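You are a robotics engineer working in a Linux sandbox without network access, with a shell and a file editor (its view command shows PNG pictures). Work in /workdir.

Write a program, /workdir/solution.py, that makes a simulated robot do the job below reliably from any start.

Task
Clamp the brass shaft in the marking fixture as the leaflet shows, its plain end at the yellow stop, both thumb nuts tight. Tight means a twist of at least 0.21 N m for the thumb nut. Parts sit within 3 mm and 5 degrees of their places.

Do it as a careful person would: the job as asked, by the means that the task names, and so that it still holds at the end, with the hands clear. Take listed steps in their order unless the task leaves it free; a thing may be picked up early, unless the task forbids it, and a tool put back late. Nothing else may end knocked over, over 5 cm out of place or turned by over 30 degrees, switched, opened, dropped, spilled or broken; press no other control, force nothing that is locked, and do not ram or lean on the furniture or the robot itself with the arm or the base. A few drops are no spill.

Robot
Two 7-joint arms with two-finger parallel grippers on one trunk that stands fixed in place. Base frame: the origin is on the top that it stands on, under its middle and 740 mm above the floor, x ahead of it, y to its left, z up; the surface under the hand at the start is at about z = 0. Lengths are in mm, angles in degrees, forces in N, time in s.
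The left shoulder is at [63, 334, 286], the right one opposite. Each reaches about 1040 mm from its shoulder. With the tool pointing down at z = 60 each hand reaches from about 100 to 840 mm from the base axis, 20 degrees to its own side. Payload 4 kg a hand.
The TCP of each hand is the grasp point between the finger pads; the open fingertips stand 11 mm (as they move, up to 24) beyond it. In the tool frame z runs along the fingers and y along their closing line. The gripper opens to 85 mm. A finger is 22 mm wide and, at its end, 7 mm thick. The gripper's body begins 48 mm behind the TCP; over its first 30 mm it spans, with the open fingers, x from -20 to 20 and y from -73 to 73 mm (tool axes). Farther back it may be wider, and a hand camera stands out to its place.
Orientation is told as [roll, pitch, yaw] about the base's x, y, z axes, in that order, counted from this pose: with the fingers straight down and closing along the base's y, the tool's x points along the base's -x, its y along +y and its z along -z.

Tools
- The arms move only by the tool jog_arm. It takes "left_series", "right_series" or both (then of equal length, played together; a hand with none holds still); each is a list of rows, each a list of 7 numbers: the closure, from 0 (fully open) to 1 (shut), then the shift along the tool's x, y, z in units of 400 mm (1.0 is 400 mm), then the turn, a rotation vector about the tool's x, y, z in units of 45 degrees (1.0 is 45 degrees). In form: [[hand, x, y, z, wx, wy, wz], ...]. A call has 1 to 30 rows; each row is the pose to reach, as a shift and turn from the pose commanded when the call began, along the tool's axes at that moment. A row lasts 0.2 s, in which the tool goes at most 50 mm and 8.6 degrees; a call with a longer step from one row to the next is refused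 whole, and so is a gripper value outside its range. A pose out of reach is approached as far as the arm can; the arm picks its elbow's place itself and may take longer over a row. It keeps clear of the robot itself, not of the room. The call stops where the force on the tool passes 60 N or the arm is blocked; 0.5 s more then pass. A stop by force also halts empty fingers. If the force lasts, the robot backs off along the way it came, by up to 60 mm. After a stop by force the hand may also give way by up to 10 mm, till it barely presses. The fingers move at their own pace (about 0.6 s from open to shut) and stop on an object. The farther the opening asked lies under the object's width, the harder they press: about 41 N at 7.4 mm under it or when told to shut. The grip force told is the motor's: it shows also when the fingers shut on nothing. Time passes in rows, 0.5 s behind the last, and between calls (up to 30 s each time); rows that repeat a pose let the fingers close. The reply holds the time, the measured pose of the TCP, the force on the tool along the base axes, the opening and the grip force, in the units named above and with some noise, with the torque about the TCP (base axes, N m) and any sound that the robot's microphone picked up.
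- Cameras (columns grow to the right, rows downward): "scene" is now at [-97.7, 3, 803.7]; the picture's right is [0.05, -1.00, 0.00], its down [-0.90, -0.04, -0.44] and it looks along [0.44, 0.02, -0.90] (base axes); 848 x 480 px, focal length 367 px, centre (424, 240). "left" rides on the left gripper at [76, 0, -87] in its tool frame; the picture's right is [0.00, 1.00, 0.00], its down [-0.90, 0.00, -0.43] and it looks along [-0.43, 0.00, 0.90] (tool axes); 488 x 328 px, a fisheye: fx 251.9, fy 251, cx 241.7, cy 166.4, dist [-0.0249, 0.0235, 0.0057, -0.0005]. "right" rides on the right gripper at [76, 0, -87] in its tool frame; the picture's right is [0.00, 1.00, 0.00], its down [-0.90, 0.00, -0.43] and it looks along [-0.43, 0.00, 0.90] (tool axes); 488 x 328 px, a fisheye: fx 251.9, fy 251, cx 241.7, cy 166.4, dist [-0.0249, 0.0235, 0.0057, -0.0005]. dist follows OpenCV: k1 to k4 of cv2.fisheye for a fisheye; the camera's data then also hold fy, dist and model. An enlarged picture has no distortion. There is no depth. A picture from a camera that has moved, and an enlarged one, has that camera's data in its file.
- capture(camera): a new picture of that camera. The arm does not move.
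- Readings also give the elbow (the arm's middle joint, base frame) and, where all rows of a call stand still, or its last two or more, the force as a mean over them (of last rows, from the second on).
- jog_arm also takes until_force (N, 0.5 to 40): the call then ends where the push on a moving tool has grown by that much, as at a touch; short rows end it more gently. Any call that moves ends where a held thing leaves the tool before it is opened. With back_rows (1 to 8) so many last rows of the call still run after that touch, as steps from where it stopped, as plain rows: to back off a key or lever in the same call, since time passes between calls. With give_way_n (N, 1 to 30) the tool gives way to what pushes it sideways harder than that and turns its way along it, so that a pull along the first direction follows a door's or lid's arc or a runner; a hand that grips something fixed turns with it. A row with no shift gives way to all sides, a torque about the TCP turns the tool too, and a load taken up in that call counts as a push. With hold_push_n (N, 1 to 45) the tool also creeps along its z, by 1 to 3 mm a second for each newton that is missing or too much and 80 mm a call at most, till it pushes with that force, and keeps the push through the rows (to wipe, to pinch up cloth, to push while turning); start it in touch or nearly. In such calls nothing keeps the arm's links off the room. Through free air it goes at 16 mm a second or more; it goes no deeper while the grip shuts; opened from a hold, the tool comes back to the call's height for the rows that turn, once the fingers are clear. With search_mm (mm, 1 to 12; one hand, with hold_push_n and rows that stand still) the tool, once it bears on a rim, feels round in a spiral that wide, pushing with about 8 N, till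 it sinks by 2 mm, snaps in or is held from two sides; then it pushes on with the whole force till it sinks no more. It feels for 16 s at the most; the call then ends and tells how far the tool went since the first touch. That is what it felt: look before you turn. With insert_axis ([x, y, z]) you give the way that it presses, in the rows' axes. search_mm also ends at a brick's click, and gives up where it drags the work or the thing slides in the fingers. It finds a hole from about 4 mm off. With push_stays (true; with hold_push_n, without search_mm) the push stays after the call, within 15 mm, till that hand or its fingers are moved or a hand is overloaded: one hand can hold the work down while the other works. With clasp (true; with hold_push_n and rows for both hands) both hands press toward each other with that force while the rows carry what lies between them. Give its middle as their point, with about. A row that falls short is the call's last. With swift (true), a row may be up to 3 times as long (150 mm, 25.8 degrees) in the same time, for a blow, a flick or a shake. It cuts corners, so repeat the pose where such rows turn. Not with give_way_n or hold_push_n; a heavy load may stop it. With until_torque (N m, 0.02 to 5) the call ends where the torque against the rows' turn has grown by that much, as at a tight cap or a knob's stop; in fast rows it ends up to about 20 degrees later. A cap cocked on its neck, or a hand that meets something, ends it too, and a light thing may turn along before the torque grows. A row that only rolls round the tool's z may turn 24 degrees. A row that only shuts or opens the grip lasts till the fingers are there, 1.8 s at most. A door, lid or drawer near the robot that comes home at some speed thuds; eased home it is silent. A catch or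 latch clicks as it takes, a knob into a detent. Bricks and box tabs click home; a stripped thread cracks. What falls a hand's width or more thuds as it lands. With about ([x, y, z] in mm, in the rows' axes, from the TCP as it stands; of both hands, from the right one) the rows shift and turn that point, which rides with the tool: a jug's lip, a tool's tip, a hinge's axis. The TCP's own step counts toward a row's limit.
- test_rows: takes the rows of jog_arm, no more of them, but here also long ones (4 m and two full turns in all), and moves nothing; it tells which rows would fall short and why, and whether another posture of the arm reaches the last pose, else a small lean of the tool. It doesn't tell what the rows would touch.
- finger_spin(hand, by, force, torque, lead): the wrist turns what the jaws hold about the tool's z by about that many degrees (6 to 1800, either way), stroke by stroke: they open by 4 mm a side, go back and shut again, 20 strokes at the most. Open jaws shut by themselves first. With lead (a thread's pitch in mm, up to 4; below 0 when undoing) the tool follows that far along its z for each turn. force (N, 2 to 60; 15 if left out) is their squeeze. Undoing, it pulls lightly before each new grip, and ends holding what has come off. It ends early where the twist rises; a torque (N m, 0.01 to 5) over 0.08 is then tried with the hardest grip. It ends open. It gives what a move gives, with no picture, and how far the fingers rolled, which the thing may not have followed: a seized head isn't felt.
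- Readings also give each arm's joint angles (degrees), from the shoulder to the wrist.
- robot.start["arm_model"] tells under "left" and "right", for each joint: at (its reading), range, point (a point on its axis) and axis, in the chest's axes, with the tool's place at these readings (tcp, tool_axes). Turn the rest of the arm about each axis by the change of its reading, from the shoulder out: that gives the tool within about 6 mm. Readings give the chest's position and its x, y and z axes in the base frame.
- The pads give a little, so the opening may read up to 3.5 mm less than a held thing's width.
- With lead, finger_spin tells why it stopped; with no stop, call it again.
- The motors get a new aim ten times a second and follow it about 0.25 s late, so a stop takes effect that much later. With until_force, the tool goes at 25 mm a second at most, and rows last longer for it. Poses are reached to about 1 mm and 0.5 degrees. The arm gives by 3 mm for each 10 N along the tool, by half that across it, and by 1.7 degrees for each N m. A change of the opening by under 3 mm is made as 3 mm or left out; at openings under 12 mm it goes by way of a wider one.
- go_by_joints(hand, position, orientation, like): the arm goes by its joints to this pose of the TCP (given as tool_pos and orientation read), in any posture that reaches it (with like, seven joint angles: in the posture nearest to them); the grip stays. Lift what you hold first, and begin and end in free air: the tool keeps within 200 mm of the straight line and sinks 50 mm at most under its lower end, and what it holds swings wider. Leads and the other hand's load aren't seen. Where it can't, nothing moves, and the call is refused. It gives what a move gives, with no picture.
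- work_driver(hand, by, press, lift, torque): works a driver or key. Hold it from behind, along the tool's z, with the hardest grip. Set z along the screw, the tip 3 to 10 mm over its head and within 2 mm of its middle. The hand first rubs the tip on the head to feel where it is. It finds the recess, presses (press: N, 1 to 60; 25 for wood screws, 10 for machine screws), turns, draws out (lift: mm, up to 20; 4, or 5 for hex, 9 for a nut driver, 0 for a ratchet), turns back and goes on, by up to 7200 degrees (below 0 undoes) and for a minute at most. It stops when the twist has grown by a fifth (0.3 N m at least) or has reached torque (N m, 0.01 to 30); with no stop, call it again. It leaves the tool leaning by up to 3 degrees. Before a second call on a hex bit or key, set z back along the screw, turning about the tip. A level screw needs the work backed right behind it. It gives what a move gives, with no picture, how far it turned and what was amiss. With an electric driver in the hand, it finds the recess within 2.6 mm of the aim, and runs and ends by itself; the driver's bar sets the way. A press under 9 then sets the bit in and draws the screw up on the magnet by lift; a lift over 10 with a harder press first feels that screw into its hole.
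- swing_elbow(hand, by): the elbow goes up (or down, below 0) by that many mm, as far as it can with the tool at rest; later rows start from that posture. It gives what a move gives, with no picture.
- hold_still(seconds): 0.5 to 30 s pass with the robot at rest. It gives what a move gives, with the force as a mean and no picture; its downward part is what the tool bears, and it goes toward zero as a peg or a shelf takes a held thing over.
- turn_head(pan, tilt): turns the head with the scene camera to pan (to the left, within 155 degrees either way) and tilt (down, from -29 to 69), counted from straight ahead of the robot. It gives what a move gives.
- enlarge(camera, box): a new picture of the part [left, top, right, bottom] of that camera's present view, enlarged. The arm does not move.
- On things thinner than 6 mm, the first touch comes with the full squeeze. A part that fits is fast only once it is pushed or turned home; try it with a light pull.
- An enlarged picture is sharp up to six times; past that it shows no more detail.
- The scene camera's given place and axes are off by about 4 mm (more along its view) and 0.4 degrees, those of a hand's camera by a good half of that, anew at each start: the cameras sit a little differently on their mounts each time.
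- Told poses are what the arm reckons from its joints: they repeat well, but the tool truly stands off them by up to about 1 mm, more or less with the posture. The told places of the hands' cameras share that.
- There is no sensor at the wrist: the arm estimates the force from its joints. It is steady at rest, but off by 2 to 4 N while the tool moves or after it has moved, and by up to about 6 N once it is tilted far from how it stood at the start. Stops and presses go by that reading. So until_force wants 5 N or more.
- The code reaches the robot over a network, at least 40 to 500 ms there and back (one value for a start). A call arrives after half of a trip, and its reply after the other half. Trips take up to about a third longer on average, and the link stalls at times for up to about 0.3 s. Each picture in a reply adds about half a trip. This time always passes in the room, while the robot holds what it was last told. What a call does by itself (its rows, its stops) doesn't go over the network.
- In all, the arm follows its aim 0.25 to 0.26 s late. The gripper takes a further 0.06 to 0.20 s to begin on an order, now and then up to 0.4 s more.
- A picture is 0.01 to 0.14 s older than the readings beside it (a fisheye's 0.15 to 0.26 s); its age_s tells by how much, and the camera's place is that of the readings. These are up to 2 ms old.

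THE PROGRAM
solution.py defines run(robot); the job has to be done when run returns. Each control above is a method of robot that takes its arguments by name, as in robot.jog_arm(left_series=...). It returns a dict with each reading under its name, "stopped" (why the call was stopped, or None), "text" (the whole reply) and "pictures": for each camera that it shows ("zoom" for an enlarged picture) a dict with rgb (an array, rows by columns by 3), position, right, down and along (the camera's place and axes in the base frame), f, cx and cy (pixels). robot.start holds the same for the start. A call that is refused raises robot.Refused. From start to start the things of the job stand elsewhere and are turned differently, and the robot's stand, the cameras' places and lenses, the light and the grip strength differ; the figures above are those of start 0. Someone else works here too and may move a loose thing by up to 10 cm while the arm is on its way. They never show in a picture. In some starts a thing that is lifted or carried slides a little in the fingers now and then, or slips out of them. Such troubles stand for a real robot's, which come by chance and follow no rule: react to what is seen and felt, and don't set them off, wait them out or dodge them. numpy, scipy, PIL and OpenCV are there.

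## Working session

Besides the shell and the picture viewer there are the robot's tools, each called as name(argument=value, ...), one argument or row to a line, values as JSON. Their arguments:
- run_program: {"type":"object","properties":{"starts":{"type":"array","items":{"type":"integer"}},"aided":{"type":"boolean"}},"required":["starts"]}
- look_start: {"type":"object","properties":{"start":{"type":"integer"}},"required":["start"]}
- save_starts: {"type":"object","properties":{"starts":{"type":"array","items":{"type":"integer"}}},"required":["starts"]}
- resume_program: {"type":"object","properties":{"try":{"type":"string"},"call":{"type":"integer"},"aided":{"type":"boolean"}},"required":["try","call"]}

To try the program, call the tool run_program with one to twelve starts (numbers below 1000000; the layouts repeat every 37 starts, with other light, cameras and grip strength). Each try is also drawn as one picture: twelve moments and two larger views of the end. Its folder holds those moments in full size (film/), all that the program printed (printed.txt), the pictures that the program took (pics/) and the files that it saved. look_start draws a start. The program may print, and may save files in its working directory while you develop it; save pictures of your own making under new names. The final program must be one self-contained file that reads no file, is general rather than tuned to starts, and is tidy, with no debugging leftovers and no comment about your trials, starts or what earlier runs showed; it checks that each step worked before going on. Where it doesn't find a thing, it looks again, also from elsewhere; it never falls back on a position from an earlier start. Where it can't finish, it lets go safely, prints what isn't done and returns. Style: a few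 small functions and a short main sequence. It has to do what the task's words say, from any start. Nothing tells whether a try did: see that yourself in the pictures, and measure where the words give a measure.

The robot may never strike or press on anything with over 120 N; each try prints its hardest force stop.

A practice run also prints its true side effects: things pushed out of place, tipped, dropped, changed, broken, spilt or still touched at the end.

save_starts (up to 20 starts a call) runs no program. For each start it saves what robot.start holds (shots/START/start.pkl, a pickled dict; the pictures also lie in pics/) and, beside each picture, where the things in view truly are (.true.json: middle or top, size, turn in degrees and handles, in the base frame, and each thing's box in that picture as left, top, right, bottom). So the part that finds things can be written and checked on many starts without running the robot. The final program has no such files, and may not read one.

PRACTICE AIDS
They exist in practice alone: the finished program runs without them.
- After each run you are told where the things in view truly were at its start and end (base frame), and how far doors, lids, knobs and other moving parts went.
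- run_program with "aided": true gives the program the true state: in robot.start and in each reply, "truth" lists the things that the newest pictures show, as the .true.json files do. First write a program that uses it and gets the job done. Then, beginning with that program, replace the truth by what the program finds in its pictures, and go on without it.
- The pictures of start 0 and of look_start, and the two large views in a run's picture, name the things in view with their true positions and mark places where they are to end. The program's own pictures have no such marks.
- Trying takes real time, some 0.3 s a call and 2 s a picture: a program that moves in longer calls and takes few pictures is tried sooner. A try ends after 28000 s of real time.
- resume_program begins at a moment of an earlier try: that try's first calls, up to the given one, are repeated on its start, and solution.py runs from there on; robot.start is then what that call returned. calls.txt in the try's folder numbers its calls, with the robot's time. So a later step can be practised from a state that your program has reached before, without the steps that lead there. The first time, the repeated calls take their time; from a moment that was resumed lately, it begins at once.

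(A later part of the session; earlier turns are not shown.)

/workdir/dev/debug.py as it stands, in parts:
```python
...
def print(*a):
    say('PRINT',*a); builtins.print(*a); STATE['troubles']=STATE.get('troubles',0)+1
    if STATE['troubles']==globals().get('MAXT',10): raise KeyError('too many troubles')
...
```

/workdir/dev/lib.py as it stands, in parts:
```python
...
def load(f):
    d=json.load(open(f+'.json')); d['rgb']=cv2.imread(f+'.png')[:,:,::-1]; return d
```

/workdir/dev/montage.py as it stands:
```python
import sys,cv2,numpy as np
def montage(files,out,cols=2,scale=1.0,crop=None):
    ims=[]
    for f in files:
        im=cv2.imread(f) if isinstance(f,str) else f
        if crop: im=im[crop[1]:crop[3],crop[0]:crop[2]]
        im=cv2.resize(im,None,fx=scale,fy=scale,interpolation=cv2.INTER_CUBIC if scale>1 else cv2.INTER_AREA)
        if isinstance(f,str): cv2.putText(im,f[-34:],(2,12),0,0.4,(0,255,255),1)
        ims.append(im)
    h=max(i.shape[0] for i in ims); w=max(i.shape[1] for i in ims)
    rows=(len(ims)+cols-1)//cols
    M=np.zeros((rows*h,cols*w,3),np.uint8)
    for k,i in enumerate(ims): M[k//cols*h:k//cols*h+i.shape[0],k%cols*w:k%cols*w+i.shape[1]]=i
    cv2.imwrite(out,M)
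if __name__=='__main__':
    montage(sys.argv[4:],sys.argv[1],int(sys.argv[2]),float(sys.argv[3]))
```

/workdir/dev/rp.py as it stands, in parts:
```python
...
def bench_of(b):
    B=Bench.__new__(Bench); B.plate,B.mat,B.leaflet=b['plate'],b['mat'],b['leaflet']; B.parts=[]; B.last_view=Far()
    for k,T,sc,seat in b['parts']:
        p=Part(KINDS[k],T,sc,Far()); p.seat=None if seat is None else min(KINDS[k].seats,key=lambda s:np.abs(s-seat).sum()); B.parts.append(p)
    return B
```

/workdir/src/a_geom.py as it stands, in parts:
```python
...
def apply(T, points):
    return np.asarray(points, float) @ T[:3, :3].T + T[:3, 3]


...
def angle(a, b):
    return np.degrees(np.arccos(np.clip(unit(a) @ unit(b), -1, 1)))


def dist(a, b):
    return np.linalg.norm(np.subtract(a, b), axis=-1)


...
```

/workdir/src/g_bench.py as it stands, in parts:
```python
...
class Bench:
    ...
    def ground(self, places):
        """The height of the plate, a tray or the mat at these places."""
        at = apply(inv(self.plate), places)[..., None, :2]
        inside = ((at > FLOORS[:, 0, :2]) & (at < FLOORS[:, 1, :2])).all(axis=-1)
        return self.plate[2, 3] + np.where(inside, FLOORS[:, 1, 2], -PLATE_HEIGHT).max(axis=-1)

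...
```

```bash
cd /workdir; cat src/c_view.py; cat dev/false.py dev/plan1.py dev/par.sh dev/rp.py dev/r1.py dev/res dev/lf
```

```text
# ---------------------------------------------------------------- pictures

MAT = (0.27, 0.36, 0.313)      # the mat's colour in white light
PAINTS = ("red", "yellow", "blue")


class View:
    """An enlarged picture with its camera's pose; things is what is known to stand in the way, robot the arms' share of it."""

    def __init__(self, picture, robot, mount=np.eye(4)):
        self.rgb = np.asarray(picture["rgb"], np.float32) / 255
        self.f, self.centre = picture["f"], np.array([picture["cx"], picture["cy"]]) - 0.5
        self.T = frame(picture["position"], picture["down"], picture["along"]) @ mount
        self.robot = self.things = robot
        linear = cv2.GaussianBlur(self.rgb ** 2.2, (0, 0), 0.8)
        self.light = cv2.GaussianBlur(linear.mean(axis=2), (0, 0), 2.5) ** 0.8 + 0.015
        self.gx, self.gy = (cv2.Sobel(linear, -1, *d, scale=1 / 8) for d in ((1, 0), (0, 1)))

    @property
    def eye(self):
        return tuple(self.T[:3, 3])

    def project(self, points):
        c = apply(inv(self.T), points)
        return c[..., :2] / np.maximum(c[..., 2:], 1.0) * self.f + self.centre

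    def on_level(self, pixels, z):
        """Where the rays through these pixels meet the height z."""
        flat = (np.asarray(pixels, float) - self.centre) / self.f
        rays = flat @ self.T[:3, :2].T + self.T[:3, 2]
        return self.T[:3, 3] + rays * ((z - self.T[2, 3]) / np.minimum(rays[..., 2:], -1e-3))

    def grain(self, point):
        """The size of a pixel at this point."""
        return max((point - self.T[:3, 3]) @ self.T[:3, 2], 30) / self.f

    def shows(self, points, margin=3):
        """Which of the points are in the picture and not behind a known thing."""
        u = self.project(points)
        seen = ((u > margin) & (u < np.array(self.rgb.shape[1::-1]) - margin)).all(axis=1)
        eye, middle = self.T[:3, 3], points.sum(axis=0) / max(1, len(points))
        sight, spread = unit(middle - eye), dist(points, middle).max(initial=0)
        for shape, T in self.things:
            way = apply(T, shape.middle) - eye
            if way @ way - (way @ sight) ** 2 < (shape.size + spread) ** 2:
                seen[seen] = ~shape.hides(apply(inv(T), points[seen]), apply(inv(T), eye), -0.7)
        return seen

    def share(self, shape, T):
        """The share of the outline of the shape's body that is in sight."""
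        points = shape.outline(apply(inv(T), self.T[:3, 3]))[0]
        return self.shows(apply(T, points[points[:, 2] >= shape.foot])).mean()

    def expect(self, shape, T, anywhere=False):
        """The shape's visible edge points, their pixels, the edges' normals there and their weights."""
        points, tangents, rim = shape.outline(apply(inv(T), self.T[:3, 3]))
        seen = np.ones(len(points), bool) if anywhere else self.shows(apply(T, points))
        points, tangents = points[seen], tangents[seen]
        u = self.project(apply(T, points))
        along = unit(self.project(apply(T, points + 0.1 * tangents)) - u)
        return points, u, along[:, ::-1] * [1, -1], np.where(rim[seen], 1.0, 0.5) / max(1, len(rim))

    def colours(self):
        """For each colour's name, which pixels have it (1) and which may have it (0.5)."""
        smooth = cv2.GaussianBlur(self.rgb, (0, 0), 1.0)
        red, green, blue = cv2.split(smooth)
        mat = (green > 1.15 * red) & (green > blue) & (green > 0.12)
        if mat.mean() > 0.05:
            smooth *= np.float32(MAT) / np.median(smooth[::3, ::3][mat[::3, ::3]], axis=0)
        hue, full, bright = cv2.split(cv2.cvtColor(smooth, cv2.COLOR_RGB2HSV))
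        mat = (hue > 90) & (hue < 185) & (full > 0.15)
        black = (bright < np.where(mat, 0.21, 0.45)) & (full * bright < 0.08)
        masks = {"green": mat, "red": ((hue < 20) | (hue > 340)) * (bright > 0.12) * np.select([full > 0.3, full > 0.12], [1, 0.5]),
                 "yellow": (hue > 25) & (hue < 70) & (full > 0.25), "blue": (hue > 200) & (hue < 250) & (full > 0.35),
                 "black": black * np.where(bright < np.where(mat, 0.05, 0.26), 1, 0.5), "grey": ~mat & (full < 0.3) & (bright > 0.17)}
        return {name: np.float32(mask) for name, mask in masks.items()}

    def painted(self):
        """For each paint, which pixels lie on or right beside it."""
        return {name: cv2.dilate(np.ceil(self.colours[name]), disc(2)) for name in PAINTS}

    def filling(self, shape, T, colour):
        """The shares of the shape's silhouette that may have and that has this colour, and of a band round it that has it."""
        eye, grid = apply(inv(T), self.T[:3, 3]), np.linspace(-1, 1, 41) * (shape.size + 4)
        facing = frame(shape.middle, [0.3, 0.9, 0.1], shape.middle - eye)
        points = apply(facing, np.stack(np.meshgrid(grid, grid, 0), axis=-1).reshape(-1, 3))
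        inner, near, band = (shape.hides(2 * points - eye, eye, inset) for inset in (1.0, -1.2, -4.5))
        seen = self.shows(apply(T, points + (eye - points) * shape.size / dist(eye, shape.middle)))
        inside, outside = (self.has(colour, apply(T, points[which & seen])) for which in (inner, band & ~near))
        return [np.sum(which) / (len(which) + 0.1) for which in (inside > 0, inside == 1, outside == 1)]

    def has(self, colour, points):
        return self.colours[colour][tuple(self.project(points).round().astype(int).T[::-1])]

    def steel(self, shape, T):
        """From -1 to 1: how plainly there is steel where the shape's pins would show, and none beside them."""
        eye = apply(inv(T), self.T[:3, 3])
        sight, found = unit(eye - shape.middle), []
        for offsets in ((-2.5, -1.2, 0, 1.2, 2.5), (-7, -6, 6, 7)):
            points = np.vstack([shape.pins + 5 * sight + offset * unit(np.cross(sight, Z)) for offset in offsets])
            found.append(self.has("grey", apply(T, points[self.shows(apply(T, points)) & ~shape.hides(points, eye)])))
        on, beside = (np.sum(grey == 1) / (len(grey) + 0.1) for grey in found)
        return (on * max(0, 1 - 2 * beside) - 0.8 * (1 - on)) * min(1, len(found[0]) / 25)

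    def edge_maps(self):
        """For eight directions, how clear an edge lies at or near each pixel."""
        xx, xy, yy = (np.sum(a * b, axis=2) for a, b in ((self.gx, self.gx), (self.gx, self.gy), (self.gy, self.gy)))
        maps = []
        for a in np.arange(8) * np.pi / 8:
            across = np.abs(xx * np.cos(a) ** 2 + xy * np.sin(2 * a) + yy * np.sin(a) ** 2).astype(np.float32)
            clear = clearness(np.sqrt(across), np.sqrt(np.abs(xx + yy - across)), self.light)
            maps.append((cv2.dilate(clear, disc(max(1, 1.3 * self.f / self.T[2, 3]))) + clear) / 2)
        return np.array(maps)

    def edges_at(self, pixels, normals, shifts=(0, 0)):
        """How clear an edge with each of these normals lies at or near its pixel, for each of the shifts."""
        _, rows, columns = self.edge_maps.shape
        direction = np.round(np.arctan2(normals[:, 1], normals[:, 0]) * 8 / np.pi).astype(int) % 8
        places = direction * rows * columns + np.round(pixels).astype(int) @ [1, columns]
        return self.edge_maps.take(places + np.dot(shifts, [1, columns])[..., None], mode="clip")

    def match(self, shape, T, reach):
        """For each visible edge point, the picture's edge that lies within reach (pixels) of it, and how clear it is."""
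        points, u, normals, weights = self.expect(shape, T)
        if not len(points):
            return points, u, normals, weights, weights
        s = np.arange(-np.ceil(reach) - 1, np.ceil(reach) + 1.1)
        pixels = (u[:, None] + s[:, None] * normals[:, None]).astype(np.float32)
        gx, gy, light = (cv2.remap(g, pixels, None, cv2.INTER_LINEAR, borderMode=cv2.BORDER_REPLICATE)
                         for g in (self.gx, self.gy, self.light))
        nx, ny = normals.astype(np.float32).T[:, :, None, None]
        slope = np.linalg.norm(gx * nx + gy * ny, axis=2)
        clear = clearness(slope, np.linalg.norm(gx * ny - gy * nx, axis=2), light)
        if shape.paint:
            clear *= np.maximum(cv2.remap(self.painted[shape.paint], pixels, None, cv2.INTER_NEAREST), np.where(points[:, 2:] < shape.foot, 1, 0.25))
        peaks = clear[:, 1:-1] * (slope[:, 1:-1] >= slope[:, :-2]) * (slope[:, 1:-1] > slope[:, 2:])
        k = np.argmax(peaks ** 2 * np.exp(-(s[1:-1] / reach) ** 2), axis=1)
        before, best, after = (slope[np.arange(len(k)), k + i] for i in (0, 1, 2))
        shift = s[k + 1] + np.clip(0.5 * (after - before) / (2 * best - before - after + 1e-9), -0.5, 0.5)
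        return points, u + shift[:, None] * normals, normals, weights, peaks[np.arange(len(k)), k]


def clearness(across, along, light):
    """From 0 to 1, how clearly these slopes mark an edge."""
    strength = np.maximum(across - 0.7 * along, 0) / light
    return strength / (strength + 0.04)


def disc(radius):
    return cv2.getStructuringElement(cv2.MORPH_ELLIPSE, (2 * round(radius) + 1,) * 2)


def from_above(pictures, robot, low, high, grain=0.75):
    """Pictures from one place, joined as a camera there would see the table looking straight down."""
    eye = np.array(pictures[0]["position"])
    cy, cx = (high - eye[:2]) / grain
    whole = dict(position=eye, down=-X, along=-Z, f=eye[2] / grain, cx=cx, cy=cy,
                 rgb=np.zeros((*((high - low) / grain).astype(int), 3), np.uint8))

    def lens(p):
        return np.array([[p["f"], 0, p["cx"] - 0.5], [0, p["f"], p["cy"] - 0.5], [0, 0, 1]]) @ frame(eye, p["down"], p["along"])[:3, :3].T
    for p in pictures:
        cv2.warpPerspective(np.asarray(p["rgb"]), lens(whole) @ np.linalg.inv(lens(p)), whole["rgb"].shape[1::-1], whole["rgb"],
                            cv2.INTER_CUBIC, cv2.BORDER_TRANSPARENT)
    return View(whole, robot)


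def fit(views, shape, T, slack, reaches, axes=np.eye(4)):
    """Moves the shape onto the pictures' edges; slack is how far it may be off along and about the axes."""
    moved, spring = np.zeros(6), np.diag(1 / np.square(slack, dtype=float))
    for reach in reaches:
        about = pose(apply(T, shape.middle) - axes[:3, 3]) @ axes
        nudges = [about @ pose(d[:3], d[3:]) @ inv(about) @ T for d in np.eye(6) * 0.1]
        stiff, pull = spring.copy(), -spring @ moved
        for view in views:
            pixels = max(2.0, reach / view.grain(about[:3, 3]))
            points, target, normals, weights, clear = view.match(shape, T, pixels)
            miss, *nudged = (np.sum((target - view.project(apply(N, points))) * normals, axis=1) for N in [T] + nudges)
            J = (miss - np.array(nudged)) / 0.1
            weights = 200 / pixels ** 2 * weights * clear ** 2 / (1 + (2.5 * miss / pixels) ** 2)
            stiff, pull = stiff + (J * weights) @ J.T, pull + (J * weights) @ miss
        step = np.linalg.solve(stiff, pull)
        T, moved = about @ pose(step[:3], step[3:]) @ inv(about) @ T, moved + step
    return T


def best_fit(view, shape, T, shifts, slack, reaches, axes=np.eye(4)):
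    """The best of the fits that begin from T shifted along and about the axes; of like ones, the nearest."""
    about = pose(apply(T, shape.middle) - axes[:3, 3]) @ axes
    fits = [fit([view], shape, about @ pose(s[:3], s[3:]) @ inv(about) @ T, slack, reaches, axes) for s in itertools.product(*shifts)]
    best = max(fits, key=lambda F: agreement(view, shape, F) - dist(F[:3, 3], T[:3, 3]) / 200 - turns(F, T) / 300)
    return fit([view], shape, best, slack, (1, 0.5, 0.5), axes)


def slid(view, shape, T, doubt):
    """The pose, shifted level by up to the doubt to where the outline lies best on edges."""
    points, _, normals, weights = view.expect(shape, T)
    shifts = np.array(list(itertools.product(*[np.linspace(-doubt, doubt, 25)] * 2, [0])))
    return pose(shifts[np.argmax(view.edges_at(view.project(apply(T, points) + shifts[:, None]), normals) @ weights)]) @ T


def agreement(view, shape, T):
    """From 0 to about 1: how well the picture's edges bear out the shape here."""
    near = max(1.0, 0.5 / view.grain(T[:3, 3]))
    points, target, normals, weights, clear = view.match(shape, T, 2 * near)
    if len(points) < 8:
        return 0.0
    found = clear * np.exp(-(dist(target, view.project(apply(T, points))) / near) ** 2)
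    foot = points[:, 2] < shape.foot
    rim = (weights == weights.max()) & ~foot
    hint = 0.6 * (np.minimum(found[foot], 0.6) - 0.16).sum() / max(foot.sum(), 50)
    return (found[rim].sum() + 0.4 * (found[~rim & ~foot] - 0.25).sum()) / max(rim.sum(), 0.4 * np.sum(~foot), 8) + hint

from rp import *
# parts that were taken into the bench from a view but are nowhere near a true one
import re
tiles=[]
for r in sys.argv[1:]:
    seen=[]
    for f in sorted(glob.glob(rundir(r)+'/v*_spot.pkl')):
        n=int(f.split('/')[-1][1:4]); D=pickle.load(open(f,'rb'))
        for k,T,sc,seat in D['after']['parts']:
            kind=KINDS[k]; mid=apply(T,kind.shape.middle)
            if seat is not None or any(np.allclose(T,b[1]) for b in D['before']['parts']): continue
            seen+= [(t['name'],t['centre']) for t in D['truth']]
            if any(kind.name.split()[-1] in nm and dist(c,mid)<20 for nm,c in seen): continue
            _,arms,v=rec(r,n); B=bench_of(D['after']); v.things=v.robot+B.fixed()
            pts,target,nr,w,clear=v.match(kind.shape,T,2)
            print(r[-2:],n,kind.name,mid.round(),f'T{angle(T[:3,2],Z):.0f} s{sc:.2f} now{belief(v,kind,T):.2f} d{dist(v.T[:3,3],mid):.0f} a{agreement(v,kind.shape,T):.2f} share{v.share(kind.shape,T):.2f}',np.round(v.filling(kind.shape,T,kind.colour),2))
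            c=(v.project(mid)*2).astype(int); h=int(50/v.grain(mid))*2
            im=cv2.copyMakeBorder(draw(v,[(kind.shape,T)],2),h,h,h,h,0); c=np.clip(c,0,None); t=cv2.resize(im[c[1]:c[1]+2*h,c[0]:c[0]+2*h],(240,240)); cv2.putText(t,f'{r[-2:]} {n} {sc:.2f}',(3,14),0,.5,(0,255,255),1); tiles.append(t)
tiles=tiles[:32]
while len(tiles)%8: tiles.append(np.zeros((240,240,3),np.uint8))
cv2.imwrite('/tmp/a.png',np.vstack([np.hstack(tiles[i:i+8]) for i in range(0,len(tiles),8)]))
from rp import *
RUNS={int(d.split('start')[1]):d for d in glob.glob('/workdir/runs/01[012]_*')}
def bench(s):
    B=Bench.__new__(Bench); B.plate,B.mat,B.leaflet,ps=pickle.load(open(f'/workdir/dev/benches/bench{s}.pkl','rb')); B.parts=[Part(KINDS[k],T,sc,Far()) for k,T,sc in ps]
    for p in B.parts:      # level and ground them
        p.T=p.kind.levelled(p.T,400); c=apply(p.T,p.kind.shape.pieces); g=(c[...,2]-B.ground(c)).min()
        if -7<g<5: p.T=raised(p.T,-g)
    return B
def arms_for(s):
    class R: start=pickle.load(open(RUNS[s]+'/log.pkl','rb'))['start']
    arms=Arm(R,'left'),Arm(R,'right')
    for a in arms: a.T=a.parking; a.q=a.posture(a.T)[0]
    return arms
def sim(s):
    B=bench(s); P=Planner(B,arms_for(s)); out=[]
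    for kind in KINDS:
        for seat in kind.seats:
            for n in range(5):
                t0=time.time()
                try: m=P.next_move(kind,seat)
                except Trouble as e: out.append(f'!!{kind.name}'+''.join(pp(p) for p in B.loose() if p.kind is kind)); break
                lean=[angle((T@m.grasp)[:3,2],-Z) for T in (m.start,m.goal)]
                if m.seat is None or m.cost>5 or max(lean)>20: out.append(f"{m.part.kind.name.split()[-1]}{'' if m.seat is not None else f'>T{angle(m.start[:3,2],Z):.0f}-{angle(m.goal[:3,2],Z):.0f}'}:{m.arm.side[0]}{m.width} c{m.cost:.1f} L{lean[0]:.0f}/{lean[1]:.0f}")
                m.part.T,m.part.seat=(m.goal if m.seat is None else B.plate@m.seat),m.seat
                if m.seat is not None: break
            else: out.append('!!LOOP')
    return out
if __name__=='__main__':
    for s in map(int,sys.argv[1:]): print(s,' | '.join(sim(s)),flush=True)
#!/bin/bash
# par.sh script args... : splits the args over two processes
cd /workdir/dev; s=$1; shift; a=(); b=(); i=0
for x in "$@"; do if ((i++ % 2)); then b+=($x); else a+=($x); fi; done
./py $s "${a[@]}" > /tmp/o1 2>&1 & ./py $s "${b[@]}" > /tmp/o2 2>&1; wait; cat /tmp/o1 /tmp/o2
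"""replay helpers for recorded views"""
from lib import *
from montage import montage
def p6(T): return '('+' '.join(f'{v:.1f}' for v in T[:3,3])+' | '+' '.join(f'{v:.1f}' for v in turn_of(T))+')'
def pp(p): return f"{p.kind.name.split()[-1]}({' '.join(f'{v:.1f}' for v in p.middle)} T{angle(p.T[:3,2],Z):.0f} s{p.score:.2f})"
def rundir(r): return glob.glob(f'/workdir/runs/*{r}')[0] if isinstance(r,str) else glob.glob(f'/workdir/runs/{r:03d}_*')[0]
def rec(r,n):
    d=rundir(r); D=pickle.load(open(glob.glob(f'{d}/v{n:03d}_*.pkl')[0],'rb'))
    class R: start=pickle.load(open(d+'/start.pkl','rb'))
    arms=Arm(R,'left'),Arm(R,'right')
    for a,(q,T,w) in zip(arms,D['arms']): a.q,a.T,a.width,a.opening=q,T,w,round(w)
    V=D['view']; t=V['told']
    v=View(dict(rgb=V['rgb'],f=V['f'],cx=V['centre'][0]+.5,cy=V['centre'][1]+.5,position=t[:3,3],down=t[:3,1],along=t[:3,2]),[(TRUNK,np.eye(4))]+[t for a in arms for t in a.in_the_way()]); v.T=V['T']
    for a in arms: a.can_follow=lambda path:True
    return D,arms,v
class Far:
    T=pose([0,0,2000]); eye=(0,0,2000)
    def grain(s,p): return 1.0
def bench_of(b):
    B=Bench.__new__(Bench); B.plate,B.mat,B.leaflet=b['plate'],b['mat'],b['leaflet']; B.parts=[]; B.last_view=Far()
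    for k,T,sc,seat in b['parts']:
        p=Part(KINDS[k],T,sc,Far()); p.seat=None if seat is None else min(KINDS[k].seats,key=lambda s:np.abs(s-seat).sum()); B.parts.append(p)
    return B
from rp import *
np.set_printoptions(precision=1)
def why(P,arm,goal,held=None):
    room,(pieces,pads)=P.room([held.part] if held else ()),hand(arm.opening,arm.opening)
    if held:
        load = apply(inv(held.grasp), held.part.kind.shape.pieces)
        pieces, pads = np.vstack([pieces, load]), np.r_[pads, np.zeros(len(load))]
    ends = (arm.T, arm.q), (goal, arm.posture(goal)[0])
    a, b = (arm.polar(*end) for end in ends); print(a.round(),b.round(),arm.q,arm.posture(goal))
    def margin(*tools): return min(10, *(dist(T[:2, 3], end[:2, 3]) / 6 - 1 for T in tools for end in (arm.T, goal)))
    upright = [arm.polar(frame(T[:3, 3], T[:3, 1], -Z), q) for T, q in ends]
    for (n,vias), height in itertools.product(enumerate([[], upright] + [[[r, c[1], 0, 0, 0, c[5]] for c in (a, b)] for r in (340, 270)]),(0, 210, 330)):
        stops = [a, *(np.r_[c[:2], max(c[2], height, min(a[2], b[2])), c[3:]] for c in (a, *vias, b)), b]
        legs=[arm.arc(*two) for two in itertools.pairwise(stops)]
        path,across=sum(legs,[]),slice(len(legs[0])-1,1-len(legs[-1]) or None)
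        g=[room.gaps(np.hstack([apply(A, pieces), apply(B, pieces)]) - 6 * Z, pads + margin(A, B))[0] for A, B in itertools.pairwise(path[across])]
        post=arm.track(arm.q,path); other=[o for o in P.arms if o is not arm][0]
        k=next((k for k in range(1,len(path)+1) if not arm.track(arm.q,path[:k])),None) if not post else None
        print(n,height,'gap',round(min(g),1),np.argmin(g),len(g),path[across][np.argmin(g)][:3,3].round(),'track',bool(post),(k,len(path),(arm.track(arm.q,path[:k-1]) or [0])[-1]) if k else '',post and [(i,round(gap_between(arm.limbs(q),other.parked)),round(room.gaps(arm.limbs(q)[7:15,None,:3],arm.limbs(q)[7:15,3]+2.5)[0])) for i,q in enumerate(post[across]) if not P.forearm_clear(arm,q,room,2)][:4])
def state(r,n):
    D,arms,v=rec(r,n); B=bench_of(D.get('after') or D['before']); return D,B,arms,Planner(B,arms)
#!/bin/bash
# res rundir call [extra.py] : build for a resumed run
echo "RESUME='/workdir/runs/$1/state_c$2.pkl'" > /tmp/resume.py; /workdir/dev/build.sh "src/z_main.py /tmp/resume.py dev/debug.py $3"
#!/bin/bash
# lf run firstcall lastcall [width] [grep -v pattern]
sed -E 's/plate \(0.0 0.0 0.0 \| 0.0 0.0 0.0\) //; s/ lack \[\]//; s/^\[([0-9]+)s c([0-9]+)\]/c\2/; s/-0\.0/0/g; s/ 0\.0/ 0/g; s/  +/ /g; s/\(1 is at the shoulder\)//; s/; the commanded pose is now the measured one//; s/hand would fall short//' /workdir/runs/$1/log.txt | awk -v a=$2 -v b=$3 '{n=substr($1,2)+0} /^c[0-9]/ && n>=a && n<=b' | grep -v -E " settle | grip |took w|go_by_joints stopped: None|_spot *$|${5:-XXXX}" | cut -c1-${4:-200}
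```

```bash
cd /workdir; mkdir -p old/src_c10; cp src/*.py old/src_c10/; ls shots/16 shots/16/pics; ls runs | tail -20; ls runs/030_start16 | head -30; ls runs/030_start16/pics | head
```

```text
shots/16:
pics
start.pkl

shots/16/pics:
000_left.json
000_left.png
000_left.true.json
000_right.json
000_right.png
000_right.true.json
000_scene.json
000_scene.png
000_scene.true.json
027_start24
027_start25
027_start29
027_start5
028_start16
028_start23
028_start25
028_start30
028_start4
028_start5
029_start0
030_start16
030_start23
030_start25
030_start30
030_start4
030_start5
031_start30
032_start23
033_start23
calls.txt
film
film.png
log.txt
pics
printed.txt
solution.py
start.pkl
state_c122.pkl
state_c161.pkl
state_c219.pkl
state_c41.pkl
state_c465.pkl
state_c508.pkl
state_c548.pkl
state_c85.pkl
v001_spot.jpg
v001_spot.pkl
v002_spot.jpg
v002_spot.pkl
v003_spot.jpg
v003_spot.pkl
v004_spot.jpg
v004_spot.pkl
v005_spot.jpg
v005_spot.pkl
v006_spot.jpg
v006_spot.pkl
v007_hold.jpg
v007_hold.pkl
000_left.json
000_left.png
000_right.json
000_right.png
000_scene.json
000_scene.png
008_zoom.json
008_zoom.png
016_zoom.json
016_zoom.png
```

```bash
cd /workdir; dev/py dev/montage.py /tmp/a.png 2 1.0 $(ls runs/030_start16/pics/*scene.png | head -2 | tail -1) $(ls runs/030_start30/pics/*scene.png | head -2 | tail -1) $(ls runs/030_start23/pics/*scene.png | head -2 | tail -1) shots/6/pics/000_scene.png; cat dev/lib.py dev/sub.py
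```

```text
import glob,json,pickle,sys,time
exec(''.join(open(f).read() for f in sorted(glob.glob('/workdir/src/[a-y]_*.py'))))
np.set_printoptions(suppress=True,linewidth=200)
def draw(view,items,scale=1):
    im=cv2.resize((view.rgb[:,:,::-1]*255).astype(np.uint8),None,fx=scale,fy=scale,interpolation=cv2.INTER_CUBIC)
    for sh,T in items:
        _,u,_,w=view.expect(sh,T)
        for p,ww in zip(u,w): cv2.circle(im,tuple(np.round(((p+.5)*scale-.5)*8).astype(int)),6,(255,0,255) if ww==w.max() else (255,255,0),-1,cv2.LINE_AA,3)
    return im
def load(f):
    d=json.load(open(f+'.json')); d['rgb']=cv2.imread(f+'.png')[:,:,::-1]; return d
import glob
def path(f):
    if f.startswith('/'): return f
    return '/workdir/'+f if '/' in f else glob.glob(f'/workdir/src/{f}_*.py')[0]
def sub(f,a,b):
    f=path(f); s=open(f).read(); assert s.count(a)==1,(f,a,s.count(a)); open(f,'w').write(s.replace(a,b))
def between(f,a,b,new):
    """replace from the start of a up to (not including) b"""
    f=path(f); s=open(f).read(); assert s.count(a)==1,(f,a,s.count(a)); i=s.index(a); j=s.index(b,i+len(a)) if b else len(s); open(f,'w').write(s[:i]+new+s[j:])
```

View /tmp/a.png

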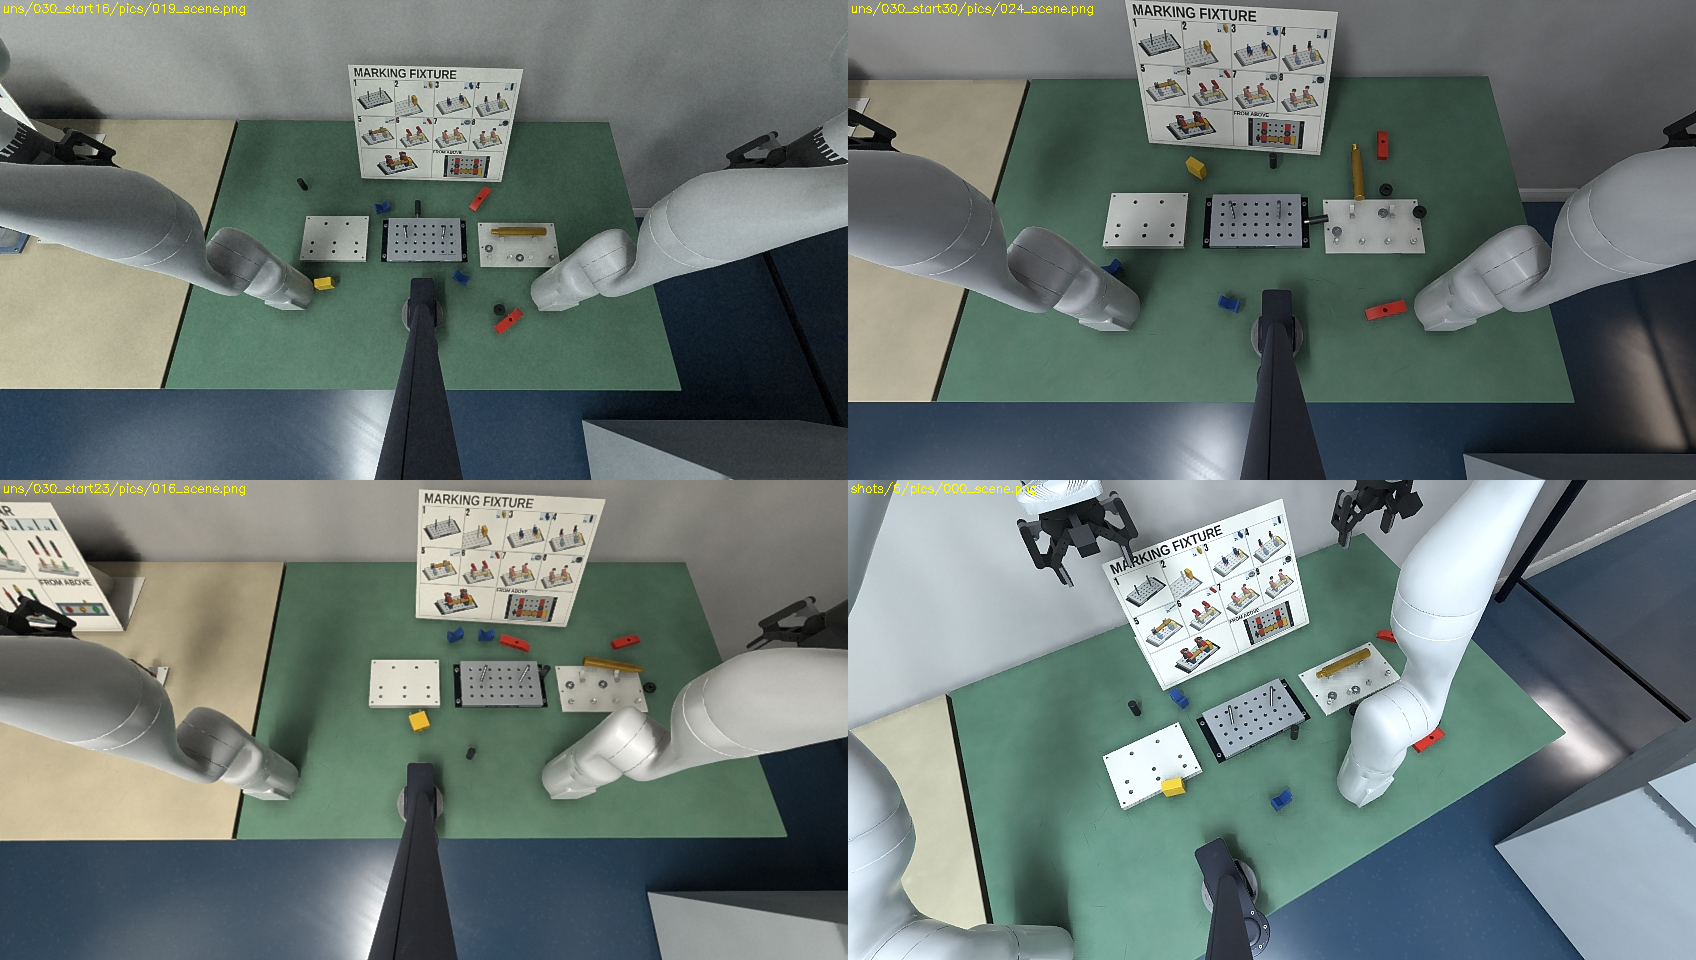

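```bash
cd /workdir; cat runs/0[23]*/log.txt | grep finger_spin | sed -E 's/.*stopped: //; s/\|.*//; s/[0-9.]+/N/g' | sort | uniq -c | sort -rn; cat runs/030*/log.txt | grep finger_spin | head -8 | cut -c1-420; ls /tmp/*.py
```

```text
     66 None 
     32 the twist at the wrist rose to the torque asked for 
     31 the jaws are shut, and hold nothing 
      3 the grip shut on nothing 
[1194s c573] finger_spin stopped: None | fingers rolled: 870.0 strokes: 6 [162.7, 557.7, 330.1] [309.1, -255.4, 112.3]
[1266s c574] finger_spin stopped: None | fingers rolled: 900.0 strokes: 6 [162.7, 557.8, 330.1] [309.0, -255.1, 108.5]
[1335s c575] finger_spin stopped: None | fingers rolled: 596.0 strokes: 7 [162.7, 557.7, 330.1] [309.7, -255.5, 108.6]
[1400s c576] finger_spin stopped: None | fingers rolled: 581.0 strokes: 7 [162.7, 557.8, 330.1] [308.6, -254.7, 113.2]
[1466s c577] finger_spin stopped: the twist at the wrist rose to the torque asked for | fingers rolled: 400.0 strokes: 6 [162.7, 557.8, 330.1] [309.1, -255.1, 115.4]
[1494s c578] finger_spin stopped: the grip shut on nothing | fingers rolled: -310.0 strokes: 2 [162.7, 557.8, 330.1] [307.9, -258.4, 119.7]
[1496s c579] finger_spin stopped: the jaws are shut, and hold nothing | fingers rolled: 0.0 strokes: 0 [162.7, 557.8, 330.1] [307.9, -258.4, 119.7]
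[1499s c580] finger_spin stopped: the jaws are shut, and hold nothing | fingers rolled: 0.0 strokes: 0 [162.7, 557.8, 330.1] [307.9, -258.4, 119.7]
/tmp/exp.py
/tmp/exp3.py
/tmp/exp_w.py
/tmp/k.py
/tmp/leaf.py
/tmp/r1.py
/tmp/r2.py
/tmp/r3.py
/tmp/r4.py
/tmp/r5.py
/tmp/r6.py
/tmp/r7.py
/tmp/r8.py
/tmp/r9.py
/tmp/resume.py
/tmp/t.py
/tmp/t1.py
/tmp/t2.py
/tmp/v.py
```

```bash
cd /workdir; cat > dev/false2.py <<'E'
from rp import *
rows=[]
for d in sorted(glob.glob('/workdir/runs/02[3-8]_*')+glob.glob('/workdir/runs/030_*')):
    seen=[]
    for f in sorted(glob.glob(d+'/v*_spot.pkl')):
        D=pickle.load(open(f,'rb'))
        if not D.get('truth'): continue
        seen+= [(t['name'],t['centre']) for t in D['truth']]
        B=bench_of(D['after']); eye=D['view']['T'][:3,3]
        for k,T,sc,seat in D['after']['parts']:
            kind=KINDS[k]; mid=apply(T,kind.shape.middle)
            if seat is not None or any(b[0]==k and dist(b[1][:3,3],T[:3,3])<15 for b in D['before']['parts']): continue
            ok=any(kind.name.split()[-1] in nm and dist(c,mid)<20 for nm,c in seen)
            c=apply(T,kind.shape.pieces)
            rows.append((d.split('/')[-1],f.split('/')[-1][:4],kind.name,ok,sc,angle(T[:3,2],Z),angle(eye-mid,Z),(c[...,2]-B.ground(c)).min(),dist(eye,mid),apply(inv(B.plate),mid)))
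pickle.dump(rows,open('/tmp/rows.pkl','wb')); print(len(rows))
E
time dev/py dev/false2.py 2>&1 | tail -3; cd dev; ./py - <<'E'
import pickle,numpy as np
R=pickle.load(open('/tmp/rows.pkl','rb'))
def rule(r): return r[2] in('washer','thumb nut') and abs(np.cos(np.radians(r[5])))<0.96 and r[6]>47
for ok in (True,False):
    S=[r for r in R if r[3]==ok and r[4]>0.6]; print(ok,len(S),'aslant',sum(map(rule,S)),'float',sum(r[7]>12 and r[2]!='shaft' and not rule(r) for r in S))
for r in R:
    if not r[3] and r[4]>0.6 and not rule(r): print(r[0],r[1],r[2],'s%.2f T%.0f off%.0f gap%.0f d%.0f'%r[4:9],r[9].round())
E
```

```text
702
True 540 aslant 5 float 0
False 109 aslant 75 float 0
024_start7 v043 thumb nut s0.68 T90 off41 gap0 d274 [ -39. -242.    2.]
026_start1 v002 thumb nut s0.81 T90 off36 gap0 d501 [-204.  554.   -4.]
026_start14 v001 thumb nut s0.74 T90 off32 gap0 d903 [  9. -48.  14.]
026_start14 v002 thumb nut s0.74 T90 off36 gap-0 d501 [-206.  551.   -4.]
026_start14 v088 thumb nut s1.15 T90 off9 gap-0 d223 [170. -49.  -4.]
026_start14 v088 thumb nut s1.12 T90 off13 gap-0 d226 [174. -26.  -4.]
026_start21 v011 thumb nut s0.75 T90 off25 gap0 d273 [188. 109.  -4.]
026_start21 v078 thumb nut s0.83 T90 off15 gap0 d214 [189. -90.  -4.]
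026_start21 v092 thumb nut s0.84 T90 off34 gap-0 d249 [ 188. -180.   -4.]
026_start21 v113 thumb nut s1.22 T90 off13 gap0 d235 [  49. -341.    2.]
026_start25 v002 thumb nut s0.60 T90 off36 gap0 d497 [-205.  552.   -4.]
026_start29 v002 thumb nut s0.61 T24 off35 gap-0 d496 [-216.  571.   -8.]
026_start29 v020 thumb nut s0.62 T26 off35 gap0 d494 [-210.  570.   -7.]
026_start29 v029 thumb nut s0.70 T90 off37 gap-0 d503 [-198.  544.   -4.]
027_start14 v001 thumb nut s0.67 T90 off32 gap-0 d902 [  8. -48.  14.]
027_start14 v091 thumb nut s0.61 T95 off17 gap10 d205 [ -7. -19.  25.]
027_start2 v036 thumb nut s0.69 T90 off15 gap-0 d232 [  32. -278.    2.]
027_start2 v037 thumb nut s0.62 T90 off6 gap-0 d212 [  34. -302.    2.]
027_start24 v014 washer s0.73 T0 off73 gap0 d421 [-44. 125. -11.]
027_start25 v001 washer s0.61 T26 off33 gap-0 d930 [ 33. -58.   7.]
027_start29 v004 heel post s0.64 T0 off8 gap0 d182 [-40.  49.  27.]
027_start5 v032 washer s0.70 T0 off80 gap0 d507 [-121. -618.  -15.]
028_start23 v028 washer s0.63 T24 off27 gap-0 d238 [   3. -102.    5.]
028_start23 v039 washer s0.64 T23 off27 gap-0 d237 [   2. -102.    5.]
028_start25 v001 washer s0.61 T26 off33 gap-0 d930 [ 33. -58.   7.]
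028_start25 v046 heel post s0.74 T175 off10 gap-19 d230 [35. 52.  8.]
028_start25 v062 heel post s0.62 T90 off29 gap-15 d901 [ 17. 102.  -6.]
030_start16 v046 heel post s0.64 T90 off66 gap-13 d287 [ 72. 199.  -9.]
030_start23 v004 heel post s0.70 T90 off35 gap-3 d244 [-13.  54.   6.]
030_start25 v001 washer s0.61 T26 off33 gap-0 d930 [ 33. -58.   7.]
030_start4 v034 thumb nut s0.67 T90 off5 gap-0 d231 [  35. -313.    2.]
030_start4 v036 thumb nut s0.61 T90 off17 gap-0 d216 [  36. -241.    2.]
030_start4 v052 thumb nut s0.62 T90 off30 gap6 d215 [  35. -272.    8.]
030_start4 v052 thumb nut s0.61 T90 off19 gap6 d198 [  36. -230.    8.]
real	0m4.736s
user	0m1.496s
sys	0m1.320s
```

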